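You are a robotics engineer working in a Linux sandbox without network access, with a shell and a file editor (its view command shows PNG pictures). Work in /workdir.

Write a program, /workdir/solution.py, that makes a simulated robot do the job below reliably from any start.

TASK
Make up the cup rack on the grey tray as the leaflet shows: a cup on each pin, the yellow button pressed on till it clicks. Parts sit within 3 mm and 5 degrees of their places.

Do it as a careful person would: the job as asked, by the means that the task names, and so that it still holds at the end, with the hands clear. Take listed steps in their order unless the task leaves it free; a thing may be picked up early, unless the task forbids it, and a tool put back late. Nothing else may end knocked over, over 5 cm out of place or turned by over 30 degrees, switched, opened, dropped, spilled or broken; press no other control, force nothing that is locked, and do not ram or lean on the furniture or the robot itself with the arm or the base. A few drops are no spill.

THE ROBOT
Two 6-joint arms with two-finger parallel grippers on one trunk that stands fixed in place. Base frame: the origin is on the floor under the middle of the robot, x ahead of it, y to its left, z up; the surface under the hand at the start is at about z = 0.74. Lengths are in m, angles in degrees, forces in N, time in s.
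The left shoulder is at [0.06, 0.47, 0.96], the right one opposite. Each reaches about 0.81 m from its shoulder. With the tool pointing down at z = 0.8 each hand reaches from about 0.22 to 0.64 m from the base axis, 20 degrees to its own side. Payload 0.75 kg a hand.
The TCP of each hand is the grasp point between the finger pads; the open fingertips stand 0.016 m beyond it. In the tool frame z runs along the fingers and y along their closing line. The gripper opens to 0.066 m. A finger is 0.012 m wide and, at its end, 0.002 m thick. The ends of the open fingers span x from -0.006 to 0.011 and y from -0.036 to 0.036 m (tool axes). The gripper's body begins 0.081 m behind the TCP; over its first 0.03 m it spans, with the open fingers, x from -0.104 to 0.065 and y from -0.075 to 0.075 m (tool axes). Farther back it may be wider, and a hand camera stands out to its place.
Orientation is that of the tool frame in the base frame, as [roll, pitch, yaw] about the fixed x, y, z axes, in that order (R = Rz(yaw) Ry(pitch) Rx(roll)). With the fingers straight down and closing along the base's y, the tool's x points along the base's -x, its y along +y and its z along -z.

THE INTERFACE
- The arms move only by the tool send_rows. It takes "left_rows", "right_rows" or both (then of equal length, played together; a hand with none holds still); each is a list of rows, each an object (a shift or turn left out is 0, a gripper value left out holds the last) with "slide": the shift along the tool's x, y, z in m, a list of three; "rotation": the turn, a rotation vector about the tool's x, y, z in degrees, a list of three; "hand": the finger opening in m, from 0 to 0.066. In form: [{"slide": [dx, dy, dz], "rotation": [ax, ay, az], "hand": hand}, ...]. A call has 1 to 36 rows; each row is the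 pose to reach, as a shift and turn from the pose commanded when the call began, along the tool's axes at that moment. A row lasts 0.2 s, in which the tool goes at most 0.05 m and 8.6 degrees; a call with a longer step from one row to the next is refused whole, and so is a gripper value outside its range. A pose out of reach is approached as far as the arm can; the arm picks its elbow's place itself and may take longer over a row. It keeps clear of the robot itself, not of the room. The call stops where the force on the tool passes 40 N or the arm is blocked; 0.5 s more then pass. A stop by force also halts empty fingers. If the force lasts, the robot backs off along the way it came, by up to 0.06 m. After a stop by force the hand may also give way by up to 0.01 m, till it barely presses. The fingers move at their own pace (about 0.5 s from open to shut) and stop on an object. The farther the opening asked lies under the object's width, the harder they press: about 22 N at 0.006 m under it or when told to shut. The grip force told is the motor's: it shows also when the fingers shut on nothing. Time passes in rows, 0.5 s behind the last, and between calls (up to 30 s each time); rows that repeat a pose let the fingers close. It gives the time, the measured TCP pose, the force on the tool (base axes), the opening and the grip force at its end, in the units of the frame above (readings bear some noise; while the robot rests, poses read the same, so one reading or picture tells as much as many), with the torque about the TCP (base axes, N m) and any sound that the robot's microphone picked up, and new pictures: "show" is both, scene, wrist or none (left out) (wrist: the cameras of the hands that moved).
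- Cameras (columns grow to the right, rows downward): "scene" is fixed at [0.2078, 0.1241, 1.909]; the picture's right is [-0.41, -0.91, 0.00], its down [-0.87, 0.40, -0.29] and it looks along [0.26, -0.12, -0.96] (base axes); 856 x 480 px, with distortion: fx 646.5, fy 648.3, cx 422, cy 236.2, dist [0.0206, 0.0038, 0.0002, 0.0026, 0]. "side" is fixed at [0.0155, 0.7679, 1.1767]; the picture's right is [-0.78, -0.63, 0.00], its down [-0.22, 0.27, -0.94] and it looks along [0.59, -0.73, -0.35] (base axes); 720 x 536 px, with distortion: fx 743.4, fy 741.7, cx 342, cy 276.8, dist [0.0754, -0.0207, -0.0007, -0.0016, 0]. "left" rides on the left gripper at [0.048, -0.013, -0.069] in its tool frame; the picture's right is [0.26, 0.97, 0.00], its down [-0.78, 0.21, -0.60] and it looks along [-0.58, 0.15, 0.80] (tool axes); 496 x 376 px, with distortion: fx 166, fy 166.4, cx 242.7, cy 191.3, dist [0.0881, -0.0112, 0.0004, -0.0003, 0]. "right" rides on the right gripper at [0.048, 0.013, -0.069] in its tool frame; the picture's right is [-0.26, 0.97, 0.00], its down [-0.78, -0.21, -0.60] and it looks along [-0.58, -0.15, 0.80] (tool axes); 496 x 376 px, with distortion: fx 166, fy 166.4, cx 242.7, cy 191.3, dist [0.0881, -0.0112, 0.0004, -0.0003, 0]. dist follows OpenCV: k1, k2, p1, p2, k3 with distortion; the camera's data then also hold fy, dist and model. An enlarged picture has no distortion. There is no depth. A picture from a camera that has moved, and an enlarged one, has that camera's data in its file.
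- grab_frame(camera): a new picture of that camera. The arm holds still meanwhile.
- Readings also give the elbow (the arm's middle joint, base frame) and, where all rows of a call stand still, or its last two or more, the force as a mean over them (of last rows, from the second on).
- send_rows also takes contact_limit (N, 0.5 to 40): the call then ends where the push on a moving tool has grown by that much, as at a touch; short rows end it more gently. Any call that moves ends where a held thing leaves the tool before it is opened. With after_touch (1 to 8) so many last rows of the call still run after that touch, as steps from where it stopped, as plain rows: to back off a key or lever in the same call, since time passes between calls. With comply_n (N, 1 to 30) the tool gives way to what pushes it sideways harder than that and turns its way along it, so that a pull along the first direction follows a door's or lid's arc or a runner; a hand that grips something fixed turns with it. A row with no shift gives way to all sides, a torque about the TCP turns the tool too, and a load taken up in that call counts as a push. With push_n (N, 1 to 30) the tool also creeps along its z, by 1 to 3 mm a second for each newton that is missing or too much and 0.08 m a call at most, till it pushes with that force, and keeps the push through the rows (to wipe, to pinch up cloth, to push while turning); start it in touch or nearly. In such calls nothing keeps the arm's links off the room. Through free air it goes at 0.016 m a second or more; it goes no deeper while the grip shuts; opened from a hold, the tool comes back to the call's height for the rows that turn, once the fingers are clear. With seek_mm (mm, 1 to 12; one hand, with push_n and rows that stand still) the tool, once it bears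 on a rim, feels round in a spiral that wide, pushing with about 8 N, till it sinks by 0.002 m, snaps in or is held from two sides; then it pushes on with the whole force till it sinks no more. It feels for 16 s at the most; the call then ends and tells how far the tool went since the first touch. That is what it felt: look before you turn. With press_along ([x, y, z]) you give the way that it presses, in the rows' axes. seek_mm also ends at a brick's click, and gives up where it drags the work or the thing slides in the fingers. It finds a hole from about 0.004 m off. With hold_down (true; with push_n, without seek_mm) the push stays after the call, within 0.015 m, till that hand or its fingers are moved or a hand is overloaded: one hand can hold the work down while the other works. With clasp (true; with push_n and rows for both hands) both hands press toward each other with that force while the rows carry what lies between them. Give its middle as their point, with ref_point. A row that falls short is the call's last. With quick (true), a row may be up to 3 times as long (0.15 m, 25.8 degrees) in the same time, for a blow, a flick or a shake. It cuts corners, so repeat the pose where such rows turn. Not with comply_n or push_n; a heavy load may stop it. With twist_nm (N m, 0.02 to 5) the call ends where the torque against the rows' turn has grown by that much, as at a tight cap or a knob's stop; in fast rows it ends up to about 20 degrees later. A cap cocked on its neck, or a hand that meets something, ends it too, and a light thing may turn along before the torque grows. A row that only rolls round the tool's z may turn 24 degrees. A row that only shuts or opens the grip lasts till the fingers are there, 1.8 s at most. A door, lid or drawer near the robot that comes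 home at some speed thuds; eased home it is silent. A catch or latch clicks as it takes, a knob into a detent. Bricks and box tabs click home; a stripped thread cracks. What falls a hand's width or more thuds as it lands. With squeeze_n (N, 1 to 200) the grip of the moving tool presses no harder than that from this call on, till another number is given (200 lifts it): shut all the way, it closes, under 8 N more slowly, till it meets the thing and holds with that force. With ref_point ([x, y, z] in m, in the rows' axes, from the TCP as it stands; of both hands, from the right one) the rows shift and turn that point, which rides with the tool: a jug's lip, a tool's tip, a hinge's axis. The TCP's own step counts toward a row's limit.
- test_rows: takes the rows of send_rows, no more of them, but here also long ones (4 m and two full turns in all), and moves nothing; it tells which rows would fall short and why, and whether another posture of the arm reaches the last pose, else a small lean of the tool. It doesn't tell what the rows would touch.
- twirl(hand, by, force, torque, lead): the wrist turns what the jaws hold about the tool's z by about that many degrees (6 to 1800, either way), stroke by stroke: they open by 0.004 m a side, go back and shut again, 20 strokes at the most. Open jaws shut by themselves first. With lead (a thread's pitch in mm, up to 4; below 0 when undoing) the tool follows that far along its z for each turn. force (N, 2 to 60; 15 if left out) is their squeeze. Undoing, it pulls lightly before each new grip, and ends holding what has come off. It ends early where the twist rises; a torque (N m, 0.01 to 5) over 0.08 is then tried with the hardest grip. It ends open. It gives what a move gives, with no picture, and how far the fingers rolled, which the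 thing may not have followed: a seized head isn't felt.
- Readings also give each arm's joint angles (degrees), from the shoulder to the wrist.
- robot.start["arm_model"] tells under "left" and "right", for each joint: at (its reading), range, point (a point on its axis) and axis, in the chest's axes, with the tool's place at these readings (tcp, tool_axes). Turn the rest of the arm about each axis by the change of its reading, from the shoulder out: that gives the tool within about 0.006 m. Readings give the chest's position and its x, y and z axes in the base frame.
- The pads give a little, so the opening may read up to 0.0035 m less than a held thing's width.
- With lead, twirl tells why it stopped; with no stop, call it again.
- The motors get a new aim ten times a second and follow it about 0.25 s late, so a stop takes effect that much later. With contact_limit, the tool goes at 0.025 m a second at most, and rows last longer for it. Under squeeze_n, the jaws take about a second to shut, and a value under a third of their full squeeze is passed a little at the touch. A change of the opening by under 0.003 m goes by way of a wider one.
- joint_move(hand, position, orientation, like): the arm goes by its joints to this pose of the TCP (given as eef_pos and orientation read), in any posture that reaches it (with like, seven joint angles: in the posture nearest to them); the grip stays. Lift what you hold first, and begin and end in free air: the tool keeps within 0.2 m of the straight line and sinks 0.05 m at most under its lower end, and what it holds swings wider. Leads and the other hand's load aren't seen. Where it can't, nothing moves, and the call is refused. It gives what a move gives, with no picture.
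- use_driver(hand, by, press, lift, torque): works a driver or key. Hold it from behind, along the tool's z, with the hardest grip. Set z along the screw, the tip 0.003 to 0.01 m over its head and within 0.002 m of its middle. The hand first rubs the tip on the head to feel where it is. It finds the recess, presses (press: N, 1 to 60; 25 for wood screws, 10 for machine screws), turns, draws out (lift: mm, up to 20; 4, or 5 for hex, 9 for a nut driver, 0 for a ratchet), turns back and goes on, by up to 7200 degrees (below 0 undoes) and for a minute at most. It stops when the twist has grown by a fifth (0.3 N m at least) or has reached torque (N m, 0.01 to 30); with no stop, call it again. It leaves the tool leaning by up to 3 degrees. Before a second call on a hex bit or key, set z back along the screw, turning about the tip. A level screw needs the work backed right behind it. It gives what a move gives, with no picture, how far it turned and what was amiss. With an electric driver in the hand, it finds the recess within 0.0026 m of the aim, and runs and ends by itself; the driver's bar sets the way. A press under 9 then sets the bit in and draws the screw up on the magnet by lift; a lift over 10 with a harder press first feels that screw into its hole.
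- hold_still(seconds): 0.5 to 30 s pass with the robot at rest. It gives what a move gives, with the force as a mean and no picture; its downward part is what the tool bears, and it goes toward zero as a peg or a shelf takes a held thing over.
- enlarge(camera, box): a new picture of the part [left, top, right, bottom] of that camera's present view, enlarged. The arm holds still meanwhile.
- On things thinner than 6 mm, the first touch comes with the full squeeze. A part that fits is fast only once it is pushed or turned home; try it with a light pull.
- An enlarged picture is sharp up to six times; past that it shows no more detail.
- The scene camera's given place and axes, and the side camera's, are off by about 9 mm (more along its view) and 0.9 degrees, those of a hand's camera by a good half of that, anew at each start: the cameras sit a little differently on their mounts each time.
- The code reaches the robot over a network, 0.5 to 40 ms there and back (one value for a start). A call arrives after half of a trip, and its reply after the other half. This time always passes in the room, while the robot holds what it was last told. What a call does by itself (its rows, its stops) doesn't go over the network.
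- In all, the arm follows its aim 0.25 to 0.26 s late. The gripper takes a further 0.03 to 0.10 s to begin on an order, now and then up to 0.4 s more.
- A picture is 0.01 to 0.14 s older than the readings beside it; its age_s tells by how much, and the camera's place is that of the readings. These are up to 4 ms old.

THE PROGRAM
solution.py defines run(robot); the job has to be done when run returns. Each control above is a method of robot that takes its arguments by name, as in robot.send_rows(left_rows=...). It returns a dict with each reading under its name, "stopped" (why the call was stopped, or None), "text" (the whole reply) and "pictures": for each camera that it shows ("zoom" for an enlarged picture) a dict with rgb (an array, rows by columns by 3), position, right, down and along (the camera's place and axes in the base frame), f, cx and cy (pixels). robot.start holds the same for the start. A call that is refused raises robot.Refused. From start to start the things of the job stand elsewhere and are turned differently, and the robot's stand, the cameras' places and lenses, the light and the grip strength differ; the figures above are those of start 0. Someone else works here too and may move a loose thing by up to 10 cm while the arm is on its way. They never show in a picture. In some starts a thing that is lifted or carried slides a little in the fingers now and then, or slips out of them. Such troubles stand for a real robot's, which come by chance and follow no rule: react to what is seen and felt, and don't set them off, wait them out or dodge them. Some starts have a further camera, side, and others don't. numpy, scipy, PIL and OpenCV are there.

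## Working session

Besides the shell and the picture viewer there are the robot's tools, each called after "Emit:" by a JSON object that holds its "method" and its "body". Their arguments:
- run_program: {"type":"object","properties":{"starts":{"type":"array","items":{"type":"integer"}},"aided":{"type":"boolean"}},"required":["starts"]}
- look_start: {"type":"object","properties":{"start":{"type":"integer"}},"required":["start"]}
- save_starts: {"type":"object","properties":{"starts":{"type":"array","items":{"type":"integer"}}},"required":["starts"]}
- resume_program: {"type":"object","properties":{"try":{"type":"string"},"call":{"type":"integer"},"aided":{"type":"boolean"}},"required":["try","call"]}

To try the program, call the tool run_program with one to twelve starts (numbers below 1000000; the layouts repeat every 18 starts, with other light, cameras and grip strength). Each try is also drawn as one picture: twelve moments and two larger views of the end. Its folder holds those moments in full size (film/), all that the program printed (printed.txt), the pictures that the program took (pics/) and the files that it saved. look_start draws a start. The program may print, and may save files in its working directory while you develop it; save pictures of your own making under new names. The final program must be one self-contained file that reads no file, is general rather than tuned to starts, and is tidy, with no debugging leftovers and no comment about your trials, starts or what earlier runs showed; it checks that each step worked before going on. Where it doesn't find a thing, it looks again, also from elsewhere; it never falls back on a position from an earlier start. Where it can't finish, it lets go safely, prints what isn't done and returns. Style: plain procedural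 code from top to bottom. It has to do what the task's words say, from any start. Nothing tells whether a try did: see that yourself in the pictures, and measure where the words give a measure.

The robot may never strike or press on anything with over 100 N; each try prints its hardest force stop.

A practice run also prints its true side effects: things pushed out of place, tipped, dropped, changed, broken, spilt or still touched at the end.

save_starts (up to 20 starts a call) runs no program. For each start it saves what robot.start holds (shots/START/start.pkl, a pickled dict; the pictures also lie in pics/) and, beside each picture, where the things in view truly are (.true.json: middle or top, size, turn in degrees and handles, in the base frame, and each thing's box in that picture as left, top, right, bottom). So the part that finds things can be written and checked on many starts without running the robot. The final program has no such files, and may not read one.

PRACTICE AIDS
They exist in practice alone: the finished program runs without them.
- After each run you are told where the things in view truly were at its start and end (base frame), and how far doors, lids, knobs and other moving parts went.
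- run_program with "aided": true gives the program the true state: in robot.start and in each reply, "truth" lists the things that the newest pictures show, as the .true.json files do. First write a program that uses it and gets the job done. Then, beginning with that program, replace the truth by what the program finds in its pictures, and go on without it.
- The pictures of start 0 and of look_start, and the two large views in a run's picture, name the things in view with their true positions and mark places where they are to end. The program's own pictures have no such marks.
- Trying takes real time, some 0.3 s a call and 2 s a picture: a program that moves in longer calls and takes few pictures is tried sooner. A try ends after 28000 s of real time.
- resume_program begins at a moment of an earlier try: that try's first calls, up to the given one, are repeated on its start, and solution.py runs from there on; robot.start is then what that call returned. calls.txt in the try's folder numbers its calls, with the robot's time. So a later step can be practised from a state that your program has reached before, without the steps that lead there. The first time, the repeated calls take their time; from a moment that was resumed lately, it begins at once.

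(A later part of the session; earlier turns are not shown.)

```bash
cd /workdir && wc -l src/*.py && cat src/a_geometry.py src/b_shapes.py
```

```text
   85 src/a_geometry.py
  166 src/b_shapes.py
  328 src/c_fit.py
  247 src/d_arms.py
   94 src/e_look.py
  310 src/g_plan.py
  315 src/h_handle.py
  262 src/i_survey.py
  126 src/j_job.py
 1933 total
"""Makes up the cup rack: bar into the tray, button onto its stud, five pins, five cups.

Every part is found by fitting the edges of its shape to the pictures. Lengths are in metres
and angles in degrees, but the shapes of the parts are written down in millimetres.
"""
from collections import Counter
from operator import itemgetter

import cv2
import numpy as np
from scipy.linalg import block_diag
from scipy.spatial import ConvexHull
from scipy.spatial.transform import Rotation

MM = 0.001
TABLE = 0.74
UP = np.array([0.0, 0.0, 1.0])
HANDS = ("left", "right")
RANDOM = np.random.default_rng(0)


# ---------------------------------------------------------------- poses

def pose(place=(0, 0, 0), axes=np.eye(3)):
    """A 4 x 4 pose, or a stack of them."""
    out = np.zeros(np.broadcast_shapes(np.shape(place)[:-1], np.shape(axes)[:-2]) + (4, 4))
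    out[..., :3, :3], out[..., :3, 3], out[..., 3, 3] = axes, place, 1
    return out


def turn(order, *angles):
    angles = np.stack(np.broadcast_arrays(*angles), -1)
    turns = Rotation.from_euler(order, angles.reshape(-1, len(order)), degrees=True)
    return turns.as_matrix().reshape(angles.shape[:-1] + (3, 3))


def inverse(frame):
    return np.linalg.inv(frame)


def carry(frame, points):
    """Points of a frame in the frame's parent; a stack of frames gives a stack of point sets."""
    place = frame[:3, 3] if frame.ndim == 2 else frame[..., None, :3, 3]
    return np.asarray(points) @ frame[..., :3, :3].swapaxes(-1, -2) + place


def shifted(frame, shift):
    return pose(frame[..., :3, 3] + shift, frame[..., :3, :3])


def raised(frame, height):
    return shifted(frame, height * UP)


def twist(step):
    """The pose for a shift and a rotation vector in radians."""
    axes = Rotation.from_rotvec(step[..., 3:].reshape(-1, 3)).as_matrix()
    return pose(step[..., :3], axes.reshape(step.shape[:-1] + (3, 3)))


def untwist(frame):
    turns = Rotation.from_matrix(frame[..., :3, :3].reshape(-1, 3, 3)).as_rotvec()
    return np.concatenate([frame[..., :3, 3], turns.reshape(frame.shape[:-2] + (3,))], -1)


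def length(vectors):
    return np.linalg.norm(vectors, axis=-1)


def unit(vectors):
    return vectors / (length(vectors)[..., None] + 1e-12)


def tilt(frame):
    return np.degrees(np.arccos(np.clip(frame[2, 2], -1, 1)))


def heading(vector):
    return np.degrees(np.arctan2(vector[1], vector[0]))


def wrapped(angle):
    return (angle + 180) % 360 - 180


# ---------------------------------------------------------------- shapes
# A shape has solids (convex, they hide things and are kept clear of) and edges. A row of the
# edges holds: point, direction, the normals of the two faces that meet there, the direction
# of the brighter side (zero where that depends on the light), weight and sample spacing.

def solid(corners):
    corners = np.asarray(corners, float) * MM
    hull = ConvexHull(corners)
    middle = (corners.min(0) + corners.max(0)) / 2
    return {"planes": np.unique(hull.equations.round(6), axis=0), "corners": corners[hull.vertices],
            "middle": middle, "radius": length(corners - middle).max()}


def box(xs, ys, zs):
    return solid([(x, y, z) for x in xs for y in ys for z in zs])


def ring(count):
    angles = (np.arange(count) + 0.5) * 2 * np.pi / count
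    return np.c_[np.cos(angles), np.sin(angles), np.zeros(count)]


def drum(*profile):
    return solid(np.vstack([radius * ring(16) + z * UP for radius, z in profile]))


def edge_rows(points, *columns):
    count = len(points)
    return np.hstack([points] + [np.broadcast_to(column, (count, np.shape(column)[-1])) for column in columns])


def line(start, end, face, other=None, bright=(0, 0, 0), weight=1.0, spacing=3.0):
    start, end = np.array(start, float), np.array(end, float)
    count = max(2, round(length(end - start) / spacing))
    points = start + (np.arange(count)[:, None] + 0.5) / count * (end - start)
    return edge_rows(points * MM, unit(end - start), face, face if other is None else other, bright,
                     [weight], [length(end - start) / count * MM])


def circle(middle, radius, face=(0, 1), other=(0, 1), bright=(0, 0), weight=1.0, count=32):
    """A level circle; the faces and the brighter side are given as (outward, upward)."""
    out = ring(count)
    return edge_rows((np.array(middle) + radius * out) * MM, np.cross(UP, out),
                     *[unit(a * out + b * UP) for a, b in (face, other, bright)],
                     [weight], [2 * np.pi * radius / count * MM])


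def block_edges(half_x, half_y, height, contrast, foot_weight):
    rows = []
    for normal, along, reach, half in (((1, 0, 0), (0, 1, 0), half_x, half_y), ((0, 1, 0), (1, 0, 0), half_y, half_x)):
        for sign in (1, -1):
            out, run = sign * np.array(normal), half * np.array(along)
            top = out * reach + height * UP
            rows.append(line(top - run, top + run, UP, out, bright=-out if contrast > 0 else (0, 0, 0)))
            rows.append(line(out * reach - run, out * reach + run, out, bright=-contrast * (out - UP),
                             weight=foot_weight))
    for x in (1, -1):
        for y in (1, -1):
            rows.append(line((x * half_x, y * half_y, 0), (x * half_x, y * half_y, height), (x, 0, 0), (0, y, 0),
                             weight=0.5))
    return rows


def shape(solids, edges, flanks=()):
    """Flanks are the (radius, z, radius, z) of round faces, whose outlines depend on the view."""
    edges = np.vstack(list(edges) + [np.zeros((0, 17))])
    return {"solids": solids, "edges": edges[edges[:, 15] > 0], "flanks": flanks}


def tray_shape():
    solids = [box((-65, 65), (-185, 185), (0, 15.6))]
    edges = block_edges(64.5, 184.5, 15.5, 1, 0)
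    edges = [rows * np.r_[np.ones(15), 0.5, 1] for rows in edges]
    label = [(-60, -80, 16.3), (-44, -80, 16.3), (-44, 20, 16.3), (-60, 20, 16.3)]
    for start, end in zip(label, label[1:] + label[:1]):
        edges.append(line(start, end, UP, bright=np.cross(UP, unit(np.subtract(end, start))), spacing=2))
    for y in (1, -1):
        solids.append(box((-26, 26), (y * 100, y * 176), (16, 20)))
        solids.append(solid([(x, y * b, z) for x in (-26, 26)
                             for b, z in ((176, 16), (176, 42), (174, 42), (171, 38), (171, 16))]))
        edges.append(line((-26, y * 176, 42), (26, y * 176, 42), UP, (0, y, 0), spacing=2))
        for x in (1, -1):
            solids.append(solid([(x * a, y * b, z) for b in (100, 171)
                                 for a, z in ((26, 16), (26, 42), (24, 42), (21, 38), (21, 16))]))
            edges.append(line((x * 26, y * 100, 42), (x * 26, y * 171, 42), UP, (x, 0, 0), spacing=2))
            edges.append(line((x * 21, y * 100, 38), (x * 21, y * 171, 38), (-x, 0, 0), bright=UP, weight=0.5))
            for b in (100, 176):
                edges.append(line((x * 26, y * b, 17), (x * 26, y * b, 41), (x, 0, 0), (0, y * np.sign(b - 150), 0),
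                                  spacing=2))
            edges.append(circle((x * 52.5, y * 172.5, 16.8), 1.7, bright=(1, 0), weight=2, count=8))
    edges.append(circle((*STUD, 18), 9, weight=0.5))
    return shape(solids, edges)


def bar_shape():
    holes = [circle((0, y, 18), 6.4, bright=(1, 0)) for y in HOLES]
    return shape([box((-20, 20), (-170, 170), (0, 18))], block_edges(20, 170, 18, -1, 0.15) + holes)


def block_shape():
    return shape([box((-52, 52), (-82, 82), (0, 30))], block_edges(52, 82, 30, 1, 0.6))


def pin_shape():
    solids = [drum((6, 0), (6, 54)), drum((12.5, 17), (12.5, 23), (11.5, 24)), drum((15, 54), (15, 58)),
              drum((8, 58), (8, 131), (7, 139), (4.8, 143))]
    edges = [circle((0, 0, 131), 8, (1, 0), (1, 0), (0, -1), weight=2),
             circle((0, 0, 143), 4.8, (0, 1), (1, 0.55), count=16),
             circle((0, 0, 58), 15, (0, 1), (1, 0), count=48), circle((0, 0, 54), 15, (1, 0), (0, -1), count=48),
             circle((0, 0, 17), 12.5, (1, 0), (0, -1), count=40)]
    flanks = [(8, 60, 8, 130), (8, 131, 7, 139), (7, 139, 4.8, 143), (6, 26, 6, 46), (12.5, 17, 12.5, 23),
              (15, 54, 15, 58)]
    return shape(solids, edges, flanks)


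def cup_shape():
    bands = [(20.5, 68.5, 19.9, 87.5), (21.2, 50, 20.8, 61), (21.9, 32.5, 21.6, 43), (23.1, 4, 22.8, 25)]
    edges = [circle((0, 0, 88), 19.7, (0, 1), (1, 0), count=48), circle((0, 0, 87.2), 9.9, bright=(1, 0), count=24),
             circle((0, 0, 0.4), 20.8, (1, -0.2), (1, -0.2), count=48)]
    return shape([drum((19.8, 88), (22.5, 4), (20.8, 0))], edges, bands)


def button_shape():
    edges = [circle((0, 0, 0), 13, (1, 0), (1, 0), count=40), circle((0, 0, 15.7), 11.6, count=40),
             circle((0, 0, 14), 13, (-1, 0.5), (-1, 0.5), count=40)]
    return shape([drum((13, 0), (13, 14), (11.5, 16))], edges, [(13, 1, 13, 14)])


def leaflet_shape():
    corners = np.array([(0, -210, 1), (0, 210, 1), (142, 210, 262), (142, -210, 262)])
    face = np.array([-0.87, 0, 0.5])
    edges = [line(start, end, face, bright=np.cross(unit(end - start), face), weight=0.3 if start[0] + end[0] > 200 else 1,
                  spacing=8) for start, end in zip(corners, np.roll(corners, -1, 0))]
    return shape([solid([*corners, (170, -210, 0), (170, 210, 0)])], edges)


def finger_shape(side):
    """One finger in the tool's axes, with the plane of its pad at y = 0."""
    def section(back, front, inner, outer, z):
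        return [(x, side * y, z) for x in (back, front) for y in (inner, outer)]
    knuckle = section(-22.4, 23.2, 6.2, 27.7, -50)
    edges = [line((8.3, side * 2.8, 16), (17.8, side * 18.8, -26), (1, 0, 0), bright=(0, side, 0), spacing=1),
             line((-1.5, side * 0.9, 16), (-15, side * 4.3, -26), (0, -side, 0), bright=(-1, 0, 0), spacing=1),
             line((-1.5, side * 0.9, 16), (8.3, side * 0.9, 16), (0, -side, 0), bright=UP, spacing=0.5)]
    return shape([solid(section(-1.5, 8.3, 0.9, 2.8, 16) + knuckle), solid(knuckle + section(-22, 22, 8, 30, -80))],
                 edges)


def palm_shape(side):
    return shape([box((-21, 21), (-78, 78), (-110, -79)), box((-32, 32), (-78, 78), (-112, -102)),
                  box((-42, 22), (-25, 25), (-215, -110)), box((-125, -40), (-30, 30), (-152, -103)),
                  box((20, 68), (-13 * side - 13, -13 * side + 13), (-101, -75))], [])


HOLES = (-140, -70, 0, 70, 140)
STUD = (-46.2, 105)
ROUND = ("button", "pin", "cup")
SOCKETS = ((30, -60), (30, 0), (30, 60), (-30, -30), (-30, 30))
SHAPES = {"tray": tray_shape(), "bar": bar_shape(), "block": block_shape(), "pin": pin_shape(),
          "cup": cup_shape(), "button": button_shape(), "finger+": finger_shape(1), "finger-": finger_shape(-1),
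          "left": palm_shape(1), "right": palm_shape(-1), "leaflet": leaflet_shape(),
          "forearm": shape([box((-21, 21), (-52, 30), (-105, 18)), box((-20, 20), (-24, 24), (-260, -105))], []),
          "full rack": shape([box((-22, 22), (-162, 162), (38, 167))], []),
          "stand": shape([box((-300, 180), (-620, 620), (0, 100))], [])}
```

```bash
cd /workdir && cat src/c_fit.py src/d_arms.py
```

```text
# ---------------------------------------------------------------- fitting shapes to pictures
# BODIES holds everything that has a pose: parts, hands, fingers and cameras. A body's pose
# is given in the frame of its parent, or in the room's if it has none.

BODIES = {}


def add_body(name, kind, frame, parent=None):
    BODIES[name] = {"kind": kind, "pose": frame, "parent": parent}


def lineage(name):
    return [] if name is None else [name] + lineage(BODIES[name]["parent"])


def where(name):
    body = BODIES[name]
    return body["pose"] if body["parent"] is None else where(body["parent"]) @ body["pose"]


def attach(name, parent, frame=None):
    """Lets a body ride on another, from the pose in the room that it has or is given."""
    frame = where(name) if frame is None else frame
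    BODIES[name].update(parent=parent, pose=frame if parent is None else inverse(where(parent)) @ frame)


def with_riders(name):
    return [other for other in BODIES if name in lineage(other)]


def named(kind):
    return [name for name, body in BODIES.items() if body["kind"] == kind]


def camera_pose(picture):
    left, _, right = np.linalg.svd(np.c_[picture["right"], picture["down"], picture["along"]])
    return pose(picture["position"], left @ right)


def make_view(picture, camera):
    """A picture made ready for fitting; camera names the body that took it."""
    image = cv2.GaussianBlur(picture["rgb"].astype(np.float32), (0, 0), 0.7)
    image *= 110 / max(np.percentile(image, 80), 25)
    return {"image": image, "camera": camera, "size": np.array(image.shape[1::-1]),
            "f": np.array([picture["f"], picture.get("fy", picture["f"])]),
            "centre": np.array([picture["cx"], picture["cy"]]), "dist": picture.get("dist", np.zeros(5))}


def project(view, points):
    """Pixels of points given in the camera's frame; far outside for those that it cannot see."""
    flat = points[..., :2] / np.maximum(points[..., 2:], 1e-4)
    x, y = flat[..., 0], flat[..., 1]
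    r2 = np.minimum(x * x + y * y, 4.0)
    k1, k2, p1, p2, k3 = view["dist"]
    bent = flat * (1 + r2 * (k1 + r2 * (k2 + r2 * k3)))[..., None]
    bent += np.stack([2 * p1 * x * y + p2 * (r2 + 2 * x * x), p1 * (r2 + 2 * y * y) + 2 * p2 * x * y], -1) \
        * (r2 < 4.0)[..., None]
    return np.clip(bent * view["f"] + view["centre"], -9999, 9999)


def in_picture(view, pixels, border=3):
    return ((pixels > border) & (pixels < view["size"] - 1 - border)).all(-1)


def colours(image, pixels):
    flat = pixels.reshape(-1, 2).astype(np.float32)
    flat = np.vstack([flat, np.zeros((-len(flat) % 512, 2), np.float32)]).reshape(-1, 512, 2)
    found = cv2.remap(image, flat, None, cv2.INTER_LINEAR, borderMode=cv2.BORDER_REPLICATE)
    return found.reshape(-1, *image.shape[2:])[:pixels.size // 2].reshape(pixels.shape[:-1] + image.shape[2:])


def edges_seen_from(kind, eye):
    """The edges of a shape that face an eye, outlines included, in the shape's frame."""
    form = SHAPES[kind]
    rows = [form["edges"]]
    reach = max(length(eye[:2]), 1e-6)
    for r0, z0, r1, z1 in form["flanks"]:
        slope = (r0 - r1) / (z1 - z0)
        cosine = (r0 * MM - slope * (eye[2] - z0 * MM)) / reach
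        if abs(cosine) < 0.95:
            for sign in (1, -1):
                angle = np.arctan2(eye[1], eye[0]) + sign * np.arccos(cosine)
                out = np.array([np.cos(angle), np.sin(angle), 0])
                rows.append(line(r0 * out + z0 * UP, r1 * out + z1 * UP, unit(eye), spacing=2))
    rows = np.vstack(rows)
    toward = unit(eye - rows[:, :3])
    return rows[np.maximum((toward * rows[:, 6:9]).sum(1), (toward * rows[:, 9:12]).sum(1)) > 0.08]


def hidden(camera, points, owner):
    """Which points of the room lie behind some body, or within a hair of the outline of another."""
    out = np.zeros(len(points), bool)
    eye = where(camera)[:3, 3]
    for name, body in BODIES.items():
        if body["kind"] not in SHAPES or name == BODIES[camera]["parent"]:
            continue
        into = inverse(where(name))
        start = carry(into, eye)
        rays = carry(into, points) - start
        span = length(rays)
        grow = -0.4 * MM if name == owner else 1.5 * MM if name[:4] in ("left", "righ") else 0.3 * MM
        short = 1 - (0 if name == owner else 2.5 * MM) / span
        for part in SHAPES[body["kind"]]["solids"]:
            along = np.clip(rays @ (part["middle"] - start) / span ** 2, 0, 1)
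            near = np.flatnonzero(~out & (length(start + along[:, None] * rays - part["middle"])
                                          < part["radius"] + 2 * MM))
            if len(near) == 0:
                continue
            planes = part["planes"]
            rate = rays[near] @ planes[:, :3].T
            rate[rate == 0] = 1e-12
            cross = (grow - planes[:, 3] - planes[:, :3] @ start) / rate
            enter = np.where(rate < 0, cross, 0).max(1)
            leave = np.where(rate > 0, cross, 1).min(1)
            out[near] = enter < np.minimum(leave, short[near])
    return out


def samples(view, name):
    """The edge rows of a body that a view should show, thinned to one in about three pixels."""
    frame, camera = where(name), where(view["camera"])
    rows = edges_seen_from(BODIES[name]["kind"], carry(inverse(frame), camera[:3, 3]))
    into = inverse(camera) @ frame
    pixels = project(view, carry(into, rows[:, :3]))
    apart = length(project(view, carry(into, rows[:, :3] + rows[:, 3:6] * rows[:, 16:])) - pixels)
    stride = np.clip(np.floor(3 / (apart + 1e-6)), 1, 4)
    rows[:, 15] *= np.minimum(apart * stride / 3, 1.5)
    rows = rows[in_picture(view, pixels) & (np.arange(len(rows)) % stride == 0)]
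    return rows[~hidden(view["camera"], carry(frame, rows[:, :3]), name)]


def in_image(view, into, rows):
    """Camera points, pixels, unit normals and the side that should be brighter, for edge rows."""
    points = carry(into, rows[:, :3])
    pixels = project(view, points)
    along = unit(project(view, points + 2e-4 * rows[:, 3:6] @ into[:3, :3].T) - pixels)
    normals = np.c_[-along[:, 1], along[:, 0]]
    brighter = project(view, points + 2e-4 * rows[:, 12:15] @ into[:3, :3].T) - pixels
    return points, pixels, normals, np.sign((brighter * normals).sum(1))


def find_edges(view, pixels, normals, signs, reach):
    """How far along each normal the likeliest edge lies, and how clear it is (0 to 1)."""
    count = int(np.ceil(reach * 1.5)) + 2
    steps = np.arange(-count, count + 1)
    along = np.c_[normals[:, 1], -normals[:, 0]]
    grid = pixels[:, None] + steps[:, None] * normals[:, None]
    profile = sum(colours(view["image"], grid + side * along[:, None]) for side in (-1, 0, 1)) / 3
    slope = (profile[:, 2:] - profile[:, :-2]) / 2
    strength = length(slope) / np.sqrt(3) * np.sqrt(60 / (profile[:, 1:-1].mean(2) + 10))
    inner = strength[:, 1:-1]
    peak = (inner >= strength[:, :-2]) & (inner > strength[:, 2:])
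    peak &= slope[:, 1:-1].sum(2) * signs[:, None] >= 0
    clear = np.clip(inner - 0.7, 0, None)
    clear = peak * clear / (clear + 2.5)
    best = (clear * np.exp(-0.5 * (steps[2:-2] / reach) ** 2)).argmax(1)
    index = np.arange(len(best))
    before, at, after = (strength[index, best + k] for k in range(3))
    offset = steps[2:-2][best] + np.clip(0.5 * (before - after) / np.minimum(before - 2 * at + after, -1e-6), -1, 1)
    return offset, clear[index, best] * in_picture(view, pixels + offset[:, None] * normals, 2)


def slack(shift, angle):
    """How far a pose may be off, as a covariance: mm and degrees, one figure or one for each axis."""
    return np.diag((np.r_[np.broadcast_to(shift, 3) * MM, np.radians(np.broadcast_to(angle, 3))] + 1e-6) ** 2)


def slack_about(name, frame, spread):
    """A body's slack, where it is known for shifts and turns in another frame of the room."""
    local = inverse(frame) @ where(name)
    back = local[:3, :3].T
    change = np.block([[back, back @ np.cross(np.eye(3), local[:3, 3]).T], [np.zeros((3, 3)), back]])
    return change @ spread @ change.T


def edge_terms(view, name, rows, target, normals, free):
    """The pixel errors of a body's edges and how they change with the poses of the free bodies."""
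    camera = where(view["camera"])
    room = carry(where(name), rows[:, :3])
    points = carry(inverse(camera), room)
    pull = normals * view["f"] / points[:, 2:]
    pull = np.c_[pull, -(pull * points[:, :2]).sum(1) / points[:, 2]] @ camera[:3, :3].T
    jacobian = np.zeros((len(rows), 6 * len(free)))
    for k, body in enumerate(free):
        sign = (body in lineage(name)) - (body in lineage(view["camera"]))
        if sign:
            frame = where(body)
            jacobian[:, 6 * k:6 * k + 6] = sign * np.c_[pull @ frame[:3, :3],
                                                        np.cross(room - frame[:3, 3], pull) @ frame[:3, :3]]
    return ((project(view, points) - target) * normals).sum(1), jacobian


def fit(views, names, free, reaches=(4, 3, 2, 1.5, 1.5), anchors=None):
    """Moves the free bodies, within their slack, till the edges of the named ones match the views.

    Gives for each named body the weight of its edges that should show and the share that was found,
    and the slack that remains for the first free body.
    """
    anchors = {name: (anchors or {}).get(name, BODIES[name]["pose"]) for name in free}
    hessian = stiffness = np.linalg.inv(block_diag(*free.values())) if free else np.eye(6)
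    for number, reach in enumerate(reaches):
        if number % 3 == 0:
            sets = [(view, name, samples(view, name)) for view in views for name in names]
            sets = [entry for entry in sets if len(entry[2])]
        found = []
        for view, name, rows in sets:
            _, pixels, normals, signs = in_image(view, inverse(where(view["camera"])) @ where(name), rows)
            offset, clear = find_edges(view, pixels, normals, signs, reach)
            found.append((view, name, rows, pixels + offset[:, None] * normals, normals, clear))
        for _ in range(2 if free else 0):
            hessian = stiffness.copy()
            gradient = stiffness @ np.concatenate([untwist(inverse(anchors[n]) @ BODIES[n]["pose"]) for n in free])
            for view, name, rows, target, normals, clear in found:
                error, jacobian = edge_terms(view, name, rows, target, normals, free)
                weight = 0.5 * rows[:, 15] * clear / (1 + (error / (0.6 * reach)) ** 2) ** 2 / max(0.5 * reach, 1)
                hessian += jacobian.T @ (jacobian * weight[:, None])
                gradient += jacobian.T @ (weight * error)
            for name, step in zip(free, np.linalg.solve(hessian, -gradient).reshape(-1, 6)):
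                BODIES[name]["pose"] = BODIES[name]["pose"] @ twist(step)
    totals = {name: np.zeros(2) for name in names}
    for view, name, rows, target, normals, clear in found:
        error = edge_terms(view, name, rows, target, normals, {})[0]
        totals[name] += rows[:, 15].sum(), rows[:, 15] @ (np.minimum(2 * clear, 1) * np.exp(-(error / 1.3) ** 2))
    matches = {name: (shown, matched / max(shown, 1e-6)) for name, (shown, matched) in totals.items()}
    return matches, np.linalg.inv(hessian)[:6, :6]


def overall(matches):
    shown, share = np.reshape(list(matches.values()), (-1, 2)).T
    return np.sqrt(shown) @ share / (np.sqrt(shown).sum() + 0.2)


def edge_maps(view, blur):
    """For each of twelve directions, how near a clear edge lies that brightens that way."""
    if ("maps", blur) not in view:
        image = view["image"]
        across, down = (cv2.Sobel(image, -1, *order, scale=1 / 8) for order in ((1, 0), (0, 1)))
        size = np.sqrt((across ** 2 + down ** 2).mean(2) * 60 / (image.mean(2) + 10))
        angle = np.arctan2(down.sum(2), across.sum(2))
        clear = np.clip(size - 0.9, 0, None)
        clear = clear / (clear + 2.5) * (size / (cv2.dilate(size, np.ones((3, 3))) + 1e-6)) ** 2
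        disc = cv2.getStructuringElement(cv2.MORPH_ELLIPSE, (2 * blur - 1, 2 * blur - 1))
        maps = np.array([cv2.GaussianBlur(cv2.dilate(clear * np.clip(np.cos(angle - k * np.pi / 6), 0, 1) ** 8, disc),
                                          (0, 0), 0.5 * blur) for k in range(12)], np.float32)
        view["maps", blur] = np.concatenate([maps, np.maximum(maps, np.roll(maps, 6, 0))])
    return view["maps", blur]


def edge_scores(view, pixels, normals, signs, weights, blur):
    """The mean edge match of each set of pixels; the last axis but one runs along a set."""
    normals = normals * np.where(signs < 0, -1, 1)[..., None]
    layer = np.round(np.arctan2(normals[..., 1], normals[..., 0]) * 6 / np.pi).astype(int) % 12 + 12 * (signs == 0)
    spots = np.clip(np.round(pixels).astype(int), 0, view["size"] - 1)
    match = edge_maps(view, blur)[layer, spots[..., 1], spots[..., 0]] * in_picture(view, pixels, 1)
    return (match * weights).sum(-1) / weights.sum(-1)


def search(view, names, body, spread, count, tries):
    """The likeliest distinct poses of a body that may be off by the given slack."""
    camera, frame = inverse(where(view["camera"])), where(body)
    sets = [(name, samples(view, name)) for name in names]
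    seen = [in_image(view, camera @ where(name), rows) + (rows[:, 15],) for name, rows in sets if len(rows)]
    if not seen:
        return []
    columns = [np.concatenate(column) for column in zip(*seen)]
    points, first, normals, signs, weights = (column[::len(column) // 200 + 1] for column in columns)
    root = np.linalg.cholesky(spread).T

    def rate(steps, blur):
        moves = twist(steps @ root)
        moves = camera @ frame @ (inverse(moves) if body in lineage(view["camera"]) else moves) @ inverse(camera @ frame)
        pixels = project(view, carry(moves.astype(np.float32), points.astype(np.float32)))
        return edge_scores(view, pixels, normals, signs, weights, blur) - 0.002 * (steps ** 2).sum(1), pixels

    shift = np.median(length(rate(RANDOM.normal(size=(30, 6)), 2)[1] - first))
    blur = 2 if shift < 7 else 4
    steps = RANDOM.normal(size=(tries, 6)) * RANDOM.choice((0.6, 1, 1.5), (tries, 1))
    scores, pixels = map(np.concatenate, zip(*[rate(part, blur) for part in np.array_split(steps, tries // 1000 + 1)]))
    seeds = []
    for _ in range(3 * count):
        top = scores.argmax()
        step = steps[top]
        scores[length(pixels[:, ::8] - pixels[top, ::8]).mean(1) < 1.5 * blur] = -1
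        for size, sharp in ((0.4, blur), (0.2, 2), (0.1, 2)):
            near = step + np.vstack([np.zeros(6), size * RANDOM.normal(size=(120, 6))])
            rating, spots = rate(near, sharp)
            step = near[rating.argmax()]
        seeds.append((rating.max(), step, spots[rating.argmax()]))
    best = []
    for _, step, spots in sorted(seeds, key=lambda seed: -seed[0]):
        if all(length(spots - other).mean() > 2 for _, other in best):
            best.append((BODIES[body]["pose"] @ twist(step @ root), spots))
    return [frame for frame, _ in best[:count]]


def locate(views, names, free, enough=0.7, count=2, tries=2000, stray=None):
    """Like fit, but where that matches poorly, the first free body and a stray one are sought farther off."""
    anchors = {name: BODIES[name]["pose"] for name in free}
    first = next(iter(free))
    strays = [name for name in names if stray in free and stray in lineage(name)]

    def put(poses):
        for name, frame in poses.items():
            BODIES[name]["pose"] = frame

    def attempt(poses):
        put(poses)
        matches, left = fit(views, names, free, anchors=anchors)
        steps = {name: untwist(inverse(anchors[name]) @ BODIES[name]["pose"]) for name in (first, stray) if name in free}
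        cost = sum(0.002 * step @ np.linalg.solve(free[name], step) for name, step in steps.items())
        return {"rating": overall(matches) - cost, "matches": matches, "left": left,
                "poses": {name: BODIES[name]["pose"] for name in free}}

    def seek(body, shown, poses):
        put(poses)
        return [attempt({**poses, body: seed}) for seed in search(views[0], shown, body, free[body], count, tries)]

    results = [attempt(anchors)]
    if results[0]["rating"] < enough:
        results += seek(first, names, anchors)
    if strays and overall({name: max(results, key=itemgetter("rating"))["matches"][name] for name in strays}) < 0.7:
        results.sort(key=lambda result: -overall({n: m for n, m in result["matches"].items() if n not in strays}))
        results += seek(stray, strays, {**results[0]["poses"], stray: anchors[stray]})
    best = max(results, key=itemgetter("rating"))
    put(best["poses"])
    return best["matches"], best["left"]


# ---------------------------------------------------------------- the arms
# A hand is not quite where it is read. For each arm a Kalman filter learns, from the hand's own
# pictures, 24 numbers: the room's shift, six joint offsets, the hand's shift, and a local rest.
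# The joints also trail their aims, by a learnt amount that depends on the way that they last moved.

SHOULDER = {"left": np.array([0.06, 0.47, 0.96]), "right": np.array([0.06, -0.47, 0.96])}
UPPER_ARM, FOREARM, HAND_LENGTH, CRANK = 0.30594, 0.3, 0.1997, 11.31
LOWEST = np.array([-150, -75, 23, -150, 12, -165])
HIGHEST = np.array([150, 67.5, 165, 150, 121, 165])
MIRROR = np.array([-1, 1, 1, -1, 1, -1])
LAG = np.array([0, 0.55, 0, 0, 0.22, 0])
PLAY = np.array([0.22, 0.75, 0.33, 0.15, 0.22, 0.3])
GIVE = np.array([1.3, 0.23, 0.3, 1.6, 1.8, 3.0])
MIDDLE = pose((0.5, 0, TABLE))
LOCAL = slack(1.5, 0.35)
OPEN = 0.066
READING = {}
SOUNDS = []
ARMS = {}


def arm_chain(hand, joints):
    """The elbow, the wrist and the tool's pose for joint angles."""
    swing, lift, bend, *wrist_angles = np.moveaxis(joints, -1, 0)
    elbow = SHOULDER[hand] + UPPER_ARM * turn("ZY", swing, lift + CRANK)[..., 2]
    forearm = turn("ZY", swing, lift + bend)
    wrist = elbow + FOREARM * forearm[..., 2]
    axes = forearm @ turn("ZYZ", *wrist_angles)
    return elbow, wrist, pose(wrist + HAND_LENGTH * axes[..., 2], axes)


def arm_joints(hand, frame):
    """The joint angles for a tool's pose; beyond reach the elbow comes out straight."""
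    wrist = frame[..., :3, 3] - HAND_LENGTH * frame[..., :3, 2] - SHOULDER[hand]
    swing = np.degrees(np.arctan2(wrist[..., 1], wrist[..., 0]))
    bend = np.arccos(np.clip((length(wrist) ** 2 - UPPER_ARM ** 2 - FOREARM ** 2) / (2 * UPPER_ARM * FOREARM), -1, 1))
    upper = np.degrees(np.arctan2(length(wrist[..., :2]), wrist[..., 2])
                       - np.arctan2(FOREARM * np.sin(bend), UPPER_ARM + FOREARM * np.cos(bend)))
    rest = turn("ZY", swing, upper + np.degrees(bend)).swapaxes(-1, -2) @ frame[..., :3, :3]
    wrist_angles = np.degrees([np.arctan2(rest[..., 1, 2], rest[..., 0, 2]), np.arccos(np.clip(rest[..., 2, 2], -1, 1)),
                               np.arctan2(rest[..., 2, 1], -rest[..., 2, 0])])
    return np.stack([swing, upper - CRANK, np.degrees(bend) + CRANK, *wrist_angles], -1)


def error_parts(errors):
    return (MIDDLE @ twist(errors[..., :6]) @ inverse(MIDDLE), errors[..., 6:12],
            twist(errors[..., 12:18] + errors[..., 18:]))


def true_pose(hand, joints, errors=None):
    room, offsets, mount = error_parts(ARMS[hand]["errors"] if errors is None else errors)
    return room @ arm_chain(hand, joints + offsets)[2] @ mount


def joints_for(hand, frame):
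    """What the joints have to read for the hand to be truly at a pose."""
    room, offsets, mount = error_parts(ARMS[hand]["errors"])
    return arm_joints(hand, inverse(room) @ frame @ inverse(mount)) - offsets


def leeway(hand, joints):
    """How many degrees the joints are from the nearest limit, or from a stretched elbow."""
    room = np.minimum(joints - LOWEST, HIGHEST - joints).min(-1)
    return np.minimum(room, joints[..., 2] + ARMS[hand]["errors"][8] - LOWEST[2])


def sensitivity(hand, joints):
    """How the hand's pose changes with each of the 24 errors."""
    moved = true_pose(hand, joints, ARMS[hand]["errors"] + 1e-4 * np.eye(24))
    return untwist(inverse(true_pose(hand, joints)) @ moved).T / 1e-4


def hand_slack(hand, doubt):
    rates = sensitivity(hand, ARMS[hand]["joints"])
    return rates @ doubt @ rates.T


def learn(hand, seen, left):
    """Takes in that the hand was seen at a pose, with that slack left."""
    arm = ARMS[hand]
    before = hand_slack(hand, arm["doubt"])
    gain = arm["doubt"] @ sensitivity(hand, arm["joints"]).T @ np.linalg.inv(before)
    for _ in range(3):
        arm["errors"] = arm["errors"] + gain @ untwist(inverse(true_pose(hand, arm["joints"])) @ seen)
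    arm["doubt"] = arm["doubt"] - gain @ (before - left) @ gain.T
    BODIES[hand]["pose"] = true_pose(hand, arm["joints"])


def loosen(hand, share):
    """Forgets a share of the local error, as the arm moves on or its load changes."""
    arm = ARMS[hand]
    keep = np.r_[np.ones(18), np.full(6, 1 - share)]
    arm["errors"] = arm["errors"] * keep
    arm["doubt"] = arm["doubt"] * np.outer(keep, keep) + block_diag(np.zeros((18, 18)), (1 - (1 - share) ** 2) * LOCAL)


def read_pose(hand):
    return pose(READING[hand + "_eef_pos"], turn("xyz", *READING[hand + "_orientation"]))


def read_joints(hand):
    """The joint angles. They follow more finely from the tool's pose, unless the elbow is nearly straight."""
    coarse = np.delete(READING[hand + "_joint angles"], 2) * (MIRROR if hand == "left" else 1)
    return coarse if coarse[2] < 21 else arm_joints(hand, read_pose(hand))


def take(reply):
    """Notes the readings of a reply."""
    READING.update(reply)
    SOUNDS.extend(word for word in str(reply.get("heard")).replace(",", " ").split() if word in ("snap", "click", "pop"))
    for hand, arm in ARMS.items():
        joints = read_joints(hand)
        loosen(hand, 1 - np.exp(-np.abs(joints - arm["joints"]).max() / 25))
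        arm["joints"] = joints
        BODIES[hand]["pose"] = true_pose(hand, joints)
        for finger, side in (("+", 1), ("-", -1)):
            BODIES[hand + finger]["pose"] = pose((0, side * READING[hand + "_grip_width"] / 2, 0))
    return reply


def set_up_arms(robot):
    READING.update(robot.start)
    for hand in HANDS:
        frame = read_pose(hand)
        ARMS[hand] = {"joints": arm_joints(hand, frame), "aim": frame, "errors": np.zeros(24), "holds": None, "bears": 0,
                      "lag": LAG, "way": np.zeros(6), "aim known": False, "camera found": False,
                      "doubt": block_diag(slack((12, 12, 3), (0.3, 0.3, 0.8)), np.diag([1, 4, 6, 9, 9, 9]),
                                          slack(1.5, 0.6), LOCAL)}
        add_body(hand, hand, frame)
        add_body(hand + " camera", None, inverse(frame) @ camera_pose(robot.start["pictures"][hand]), hand)
        for finger in "+-":
            add_body(hand + finger, "finger" + finger, pose(), hand)
        rates = sensitivity(hand, np.array([0, 30, 70, 0, 60, 0]))[:3] * (np.arange(24) // 6 == 1)
        doubt = ARMS[hand]["doubt"]
        doubt -= doubt @ rates.T @ np.linalg.solve(rates @ doubt @ rates.T + (9 * MM) ** 2 * np.eye(3), rates @ doubt)
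        ARMS[hand]["first doubt"] = doubt
    take(robot.start)


def sag(hand, joints):
    """How far the joints give way under the weight that the hand is to bear; below zero it presses down."""
    heights = arm_chain(hand, joints + 0.01 * np.eye(7, 6))[2][:, 2, 3]
    return GIVE * ARMS[hand]["bears"] * (heights[6] - heights[:6]) / np.radians(0.01)


def aim_for(hand, joints, way):
    """What the joints have to aim at to come to rest at some angles, each moving its own way."""
    give = sag(hand, joints)
    return joints - ARMS[hand]["lag"] + way * (PLAY + 0.33 * np.abs(give)) - 1.1 * give


def standing_aim(hand):
    """The aim that keeps the arm where it is."""
    ARMS[hand]["way"] = np.eye(6)[1]
    return arm_chain(hand, aim_for(hand, ARMS[hand]["joints"], ARMS[hand]["way"]))[2]


def renew_aim(robot, hand):
    """Rows count from the arm's last aim, which can't be read; so where it isn't known, it is given outright."""
    ARMS[hand]["lag"] = LAG
    aim = standing_aim(hand)
    angles = Rotation.from_matrix(aim[:3, :3]).as_euler("xyz", degrees=True)
    try:
        reply = take(robot.joint_move(hand=hand, position=aim[:3, 3].tolist(), orientation=angles.tolist(),
                                      like=READING[hand + "_joint angles"]))
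    except robot.Refused:
        return
    ARMS[hand].update({"aim": aim, "aim known": not reply["stopped"]})


def send(robot, hand, aims, width=None, **options):
    """Plays the aims as rows; tells whether they all ran."""
    arm = ARMS[hand]
    for first in range(0, len(aims), 36):
        part = aims[first:first + 36]
        rows = [{"slide": step[:3].tolist(), "rotation": np.degrees(step[3:]).tolist()}
                for step in untwist(inverse(arm["aim"]) @ part)]
        if width is not None:
            rows = [dict(row, hand=float(np.clip(width, 0, OPEN))) for row in rows]
        reply = take(robot.send_rows(**{hand + "_rows": rows}, **options))
        arm["aim"] = part[-1]
        if reply["stopped"] or "out of reach" in reply["text"]:
            arm.update({"aim": standing_aim(hand), "aim known": False})
            return False
    return True


def follow(robot, hand, path, pace=0.04, width=None, free=True, **options):
    """Goes through a list of joint angles; `free` says that the hand ends in free air.

    A shoulder stalls if it is to lift a heavy load fast, so it is given only a small angle a row then.
    """
    arm = ARMS[hand]
    climb, pace = (0.5, min(pace, 0.025)) if arm["bears"] > 1 else (2.5, pace)
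    here, way, aims = arm["joints"], arm["way"], [arm_joints(hand, arm["aim"])]
    for joints in path:
        way_before, way = way, np.where(np.abs(joints - here) > 0.04, np.sign(joints - here), way)
        for stop, stride in [(here, 0.03)] * bool((way != way_before)[1:3].any()) + [(joints, pace)]:
            goal = aim_for(hand, stop, way)
            ends = arm_chain(hand, np.linspace(aims[-1], goal, 21))[2]
            sizes = untwist(inverse(ends[:-1]) @ ends[1:])
            count = 20 * max(length(sizes[:, :3]).max() / stride, length(sizes[:, 3:]).max() / min(0.13, 4 * stride))
            count = max(count, (aims[-1][1] - goal[1]) / climb)
            aims += list(np.linspace(aims[-1], goal, int(count) + 2)[1:])
        here = joints
    if pace > 0.02:
        rows = len(aims) - 1 - min(len(aims) - 1, 2) * np.array([0.68, 0.44, 0.26, 0.13, 0.05, 0])
        aims[max(len(aims) - 2, 1):] = np.transpose([np.interp(rows, range(len(aims)), a) for a in np.transpose(aims)])
    before = arm["joints"]
    if not send(robot, hand, arm_chain(hand, np.array(aims[1:] + [goal]))[2], width, **options):
        return False
    arm["way"] = way
    short = arm["joints"] - here
    if arm["bears"] > 3 and short[1] > 0.9:
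        arm["way"] = np.r_[way[0], 0, way[2:]]
        send(robot, hand, arm_chain(hand, np.linspace(goal, aim_for(hand, arm["joints"], arm["way"]), 5)[1:])[2])
        return False
    if free:
        arm["lag"] = arm["lag"] + np.where(np.abs(arm["joints"] - before) > 0.3, 0.7, 0.5) * short
    return True


def straight(hand, start, goal, spacing):
    """Joint angles along the straight line between two poses of the hand."""
    step = untwist(inverse(start) @ goal)
    count = int(max(length(step[:3]) / spacing, length(step[3:]) / 0.07)) + 1
    return joints_for(hand, start @ twist(np.linspace(0, 1, count + 1)[1:, None] * step))


def glide(robot, hand, goal, pace=0.015, **options):
    return follow(robot, hand, straight(hand, where(hand), goal, max(0.8 * pace, 0.008)), pace, **options)


def set_grip(robot, hand, width, **options):
    send(robot, hand, np.array([ARMS[hand]["aim"]] * 2), width, **options)
    return READING[hand + "_grip_width"]


def tool_axes(azimuth, lean, roll=0):
    """The fingers point down, leaning toward the azimuth, with the camera underneath."""
    return turn("ZXY", azimuth, roll, 180 - np.asarray(lean))


def bearing(hand, place):
    return heading(np.asarray(place) - SHOULDER[hand])
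```

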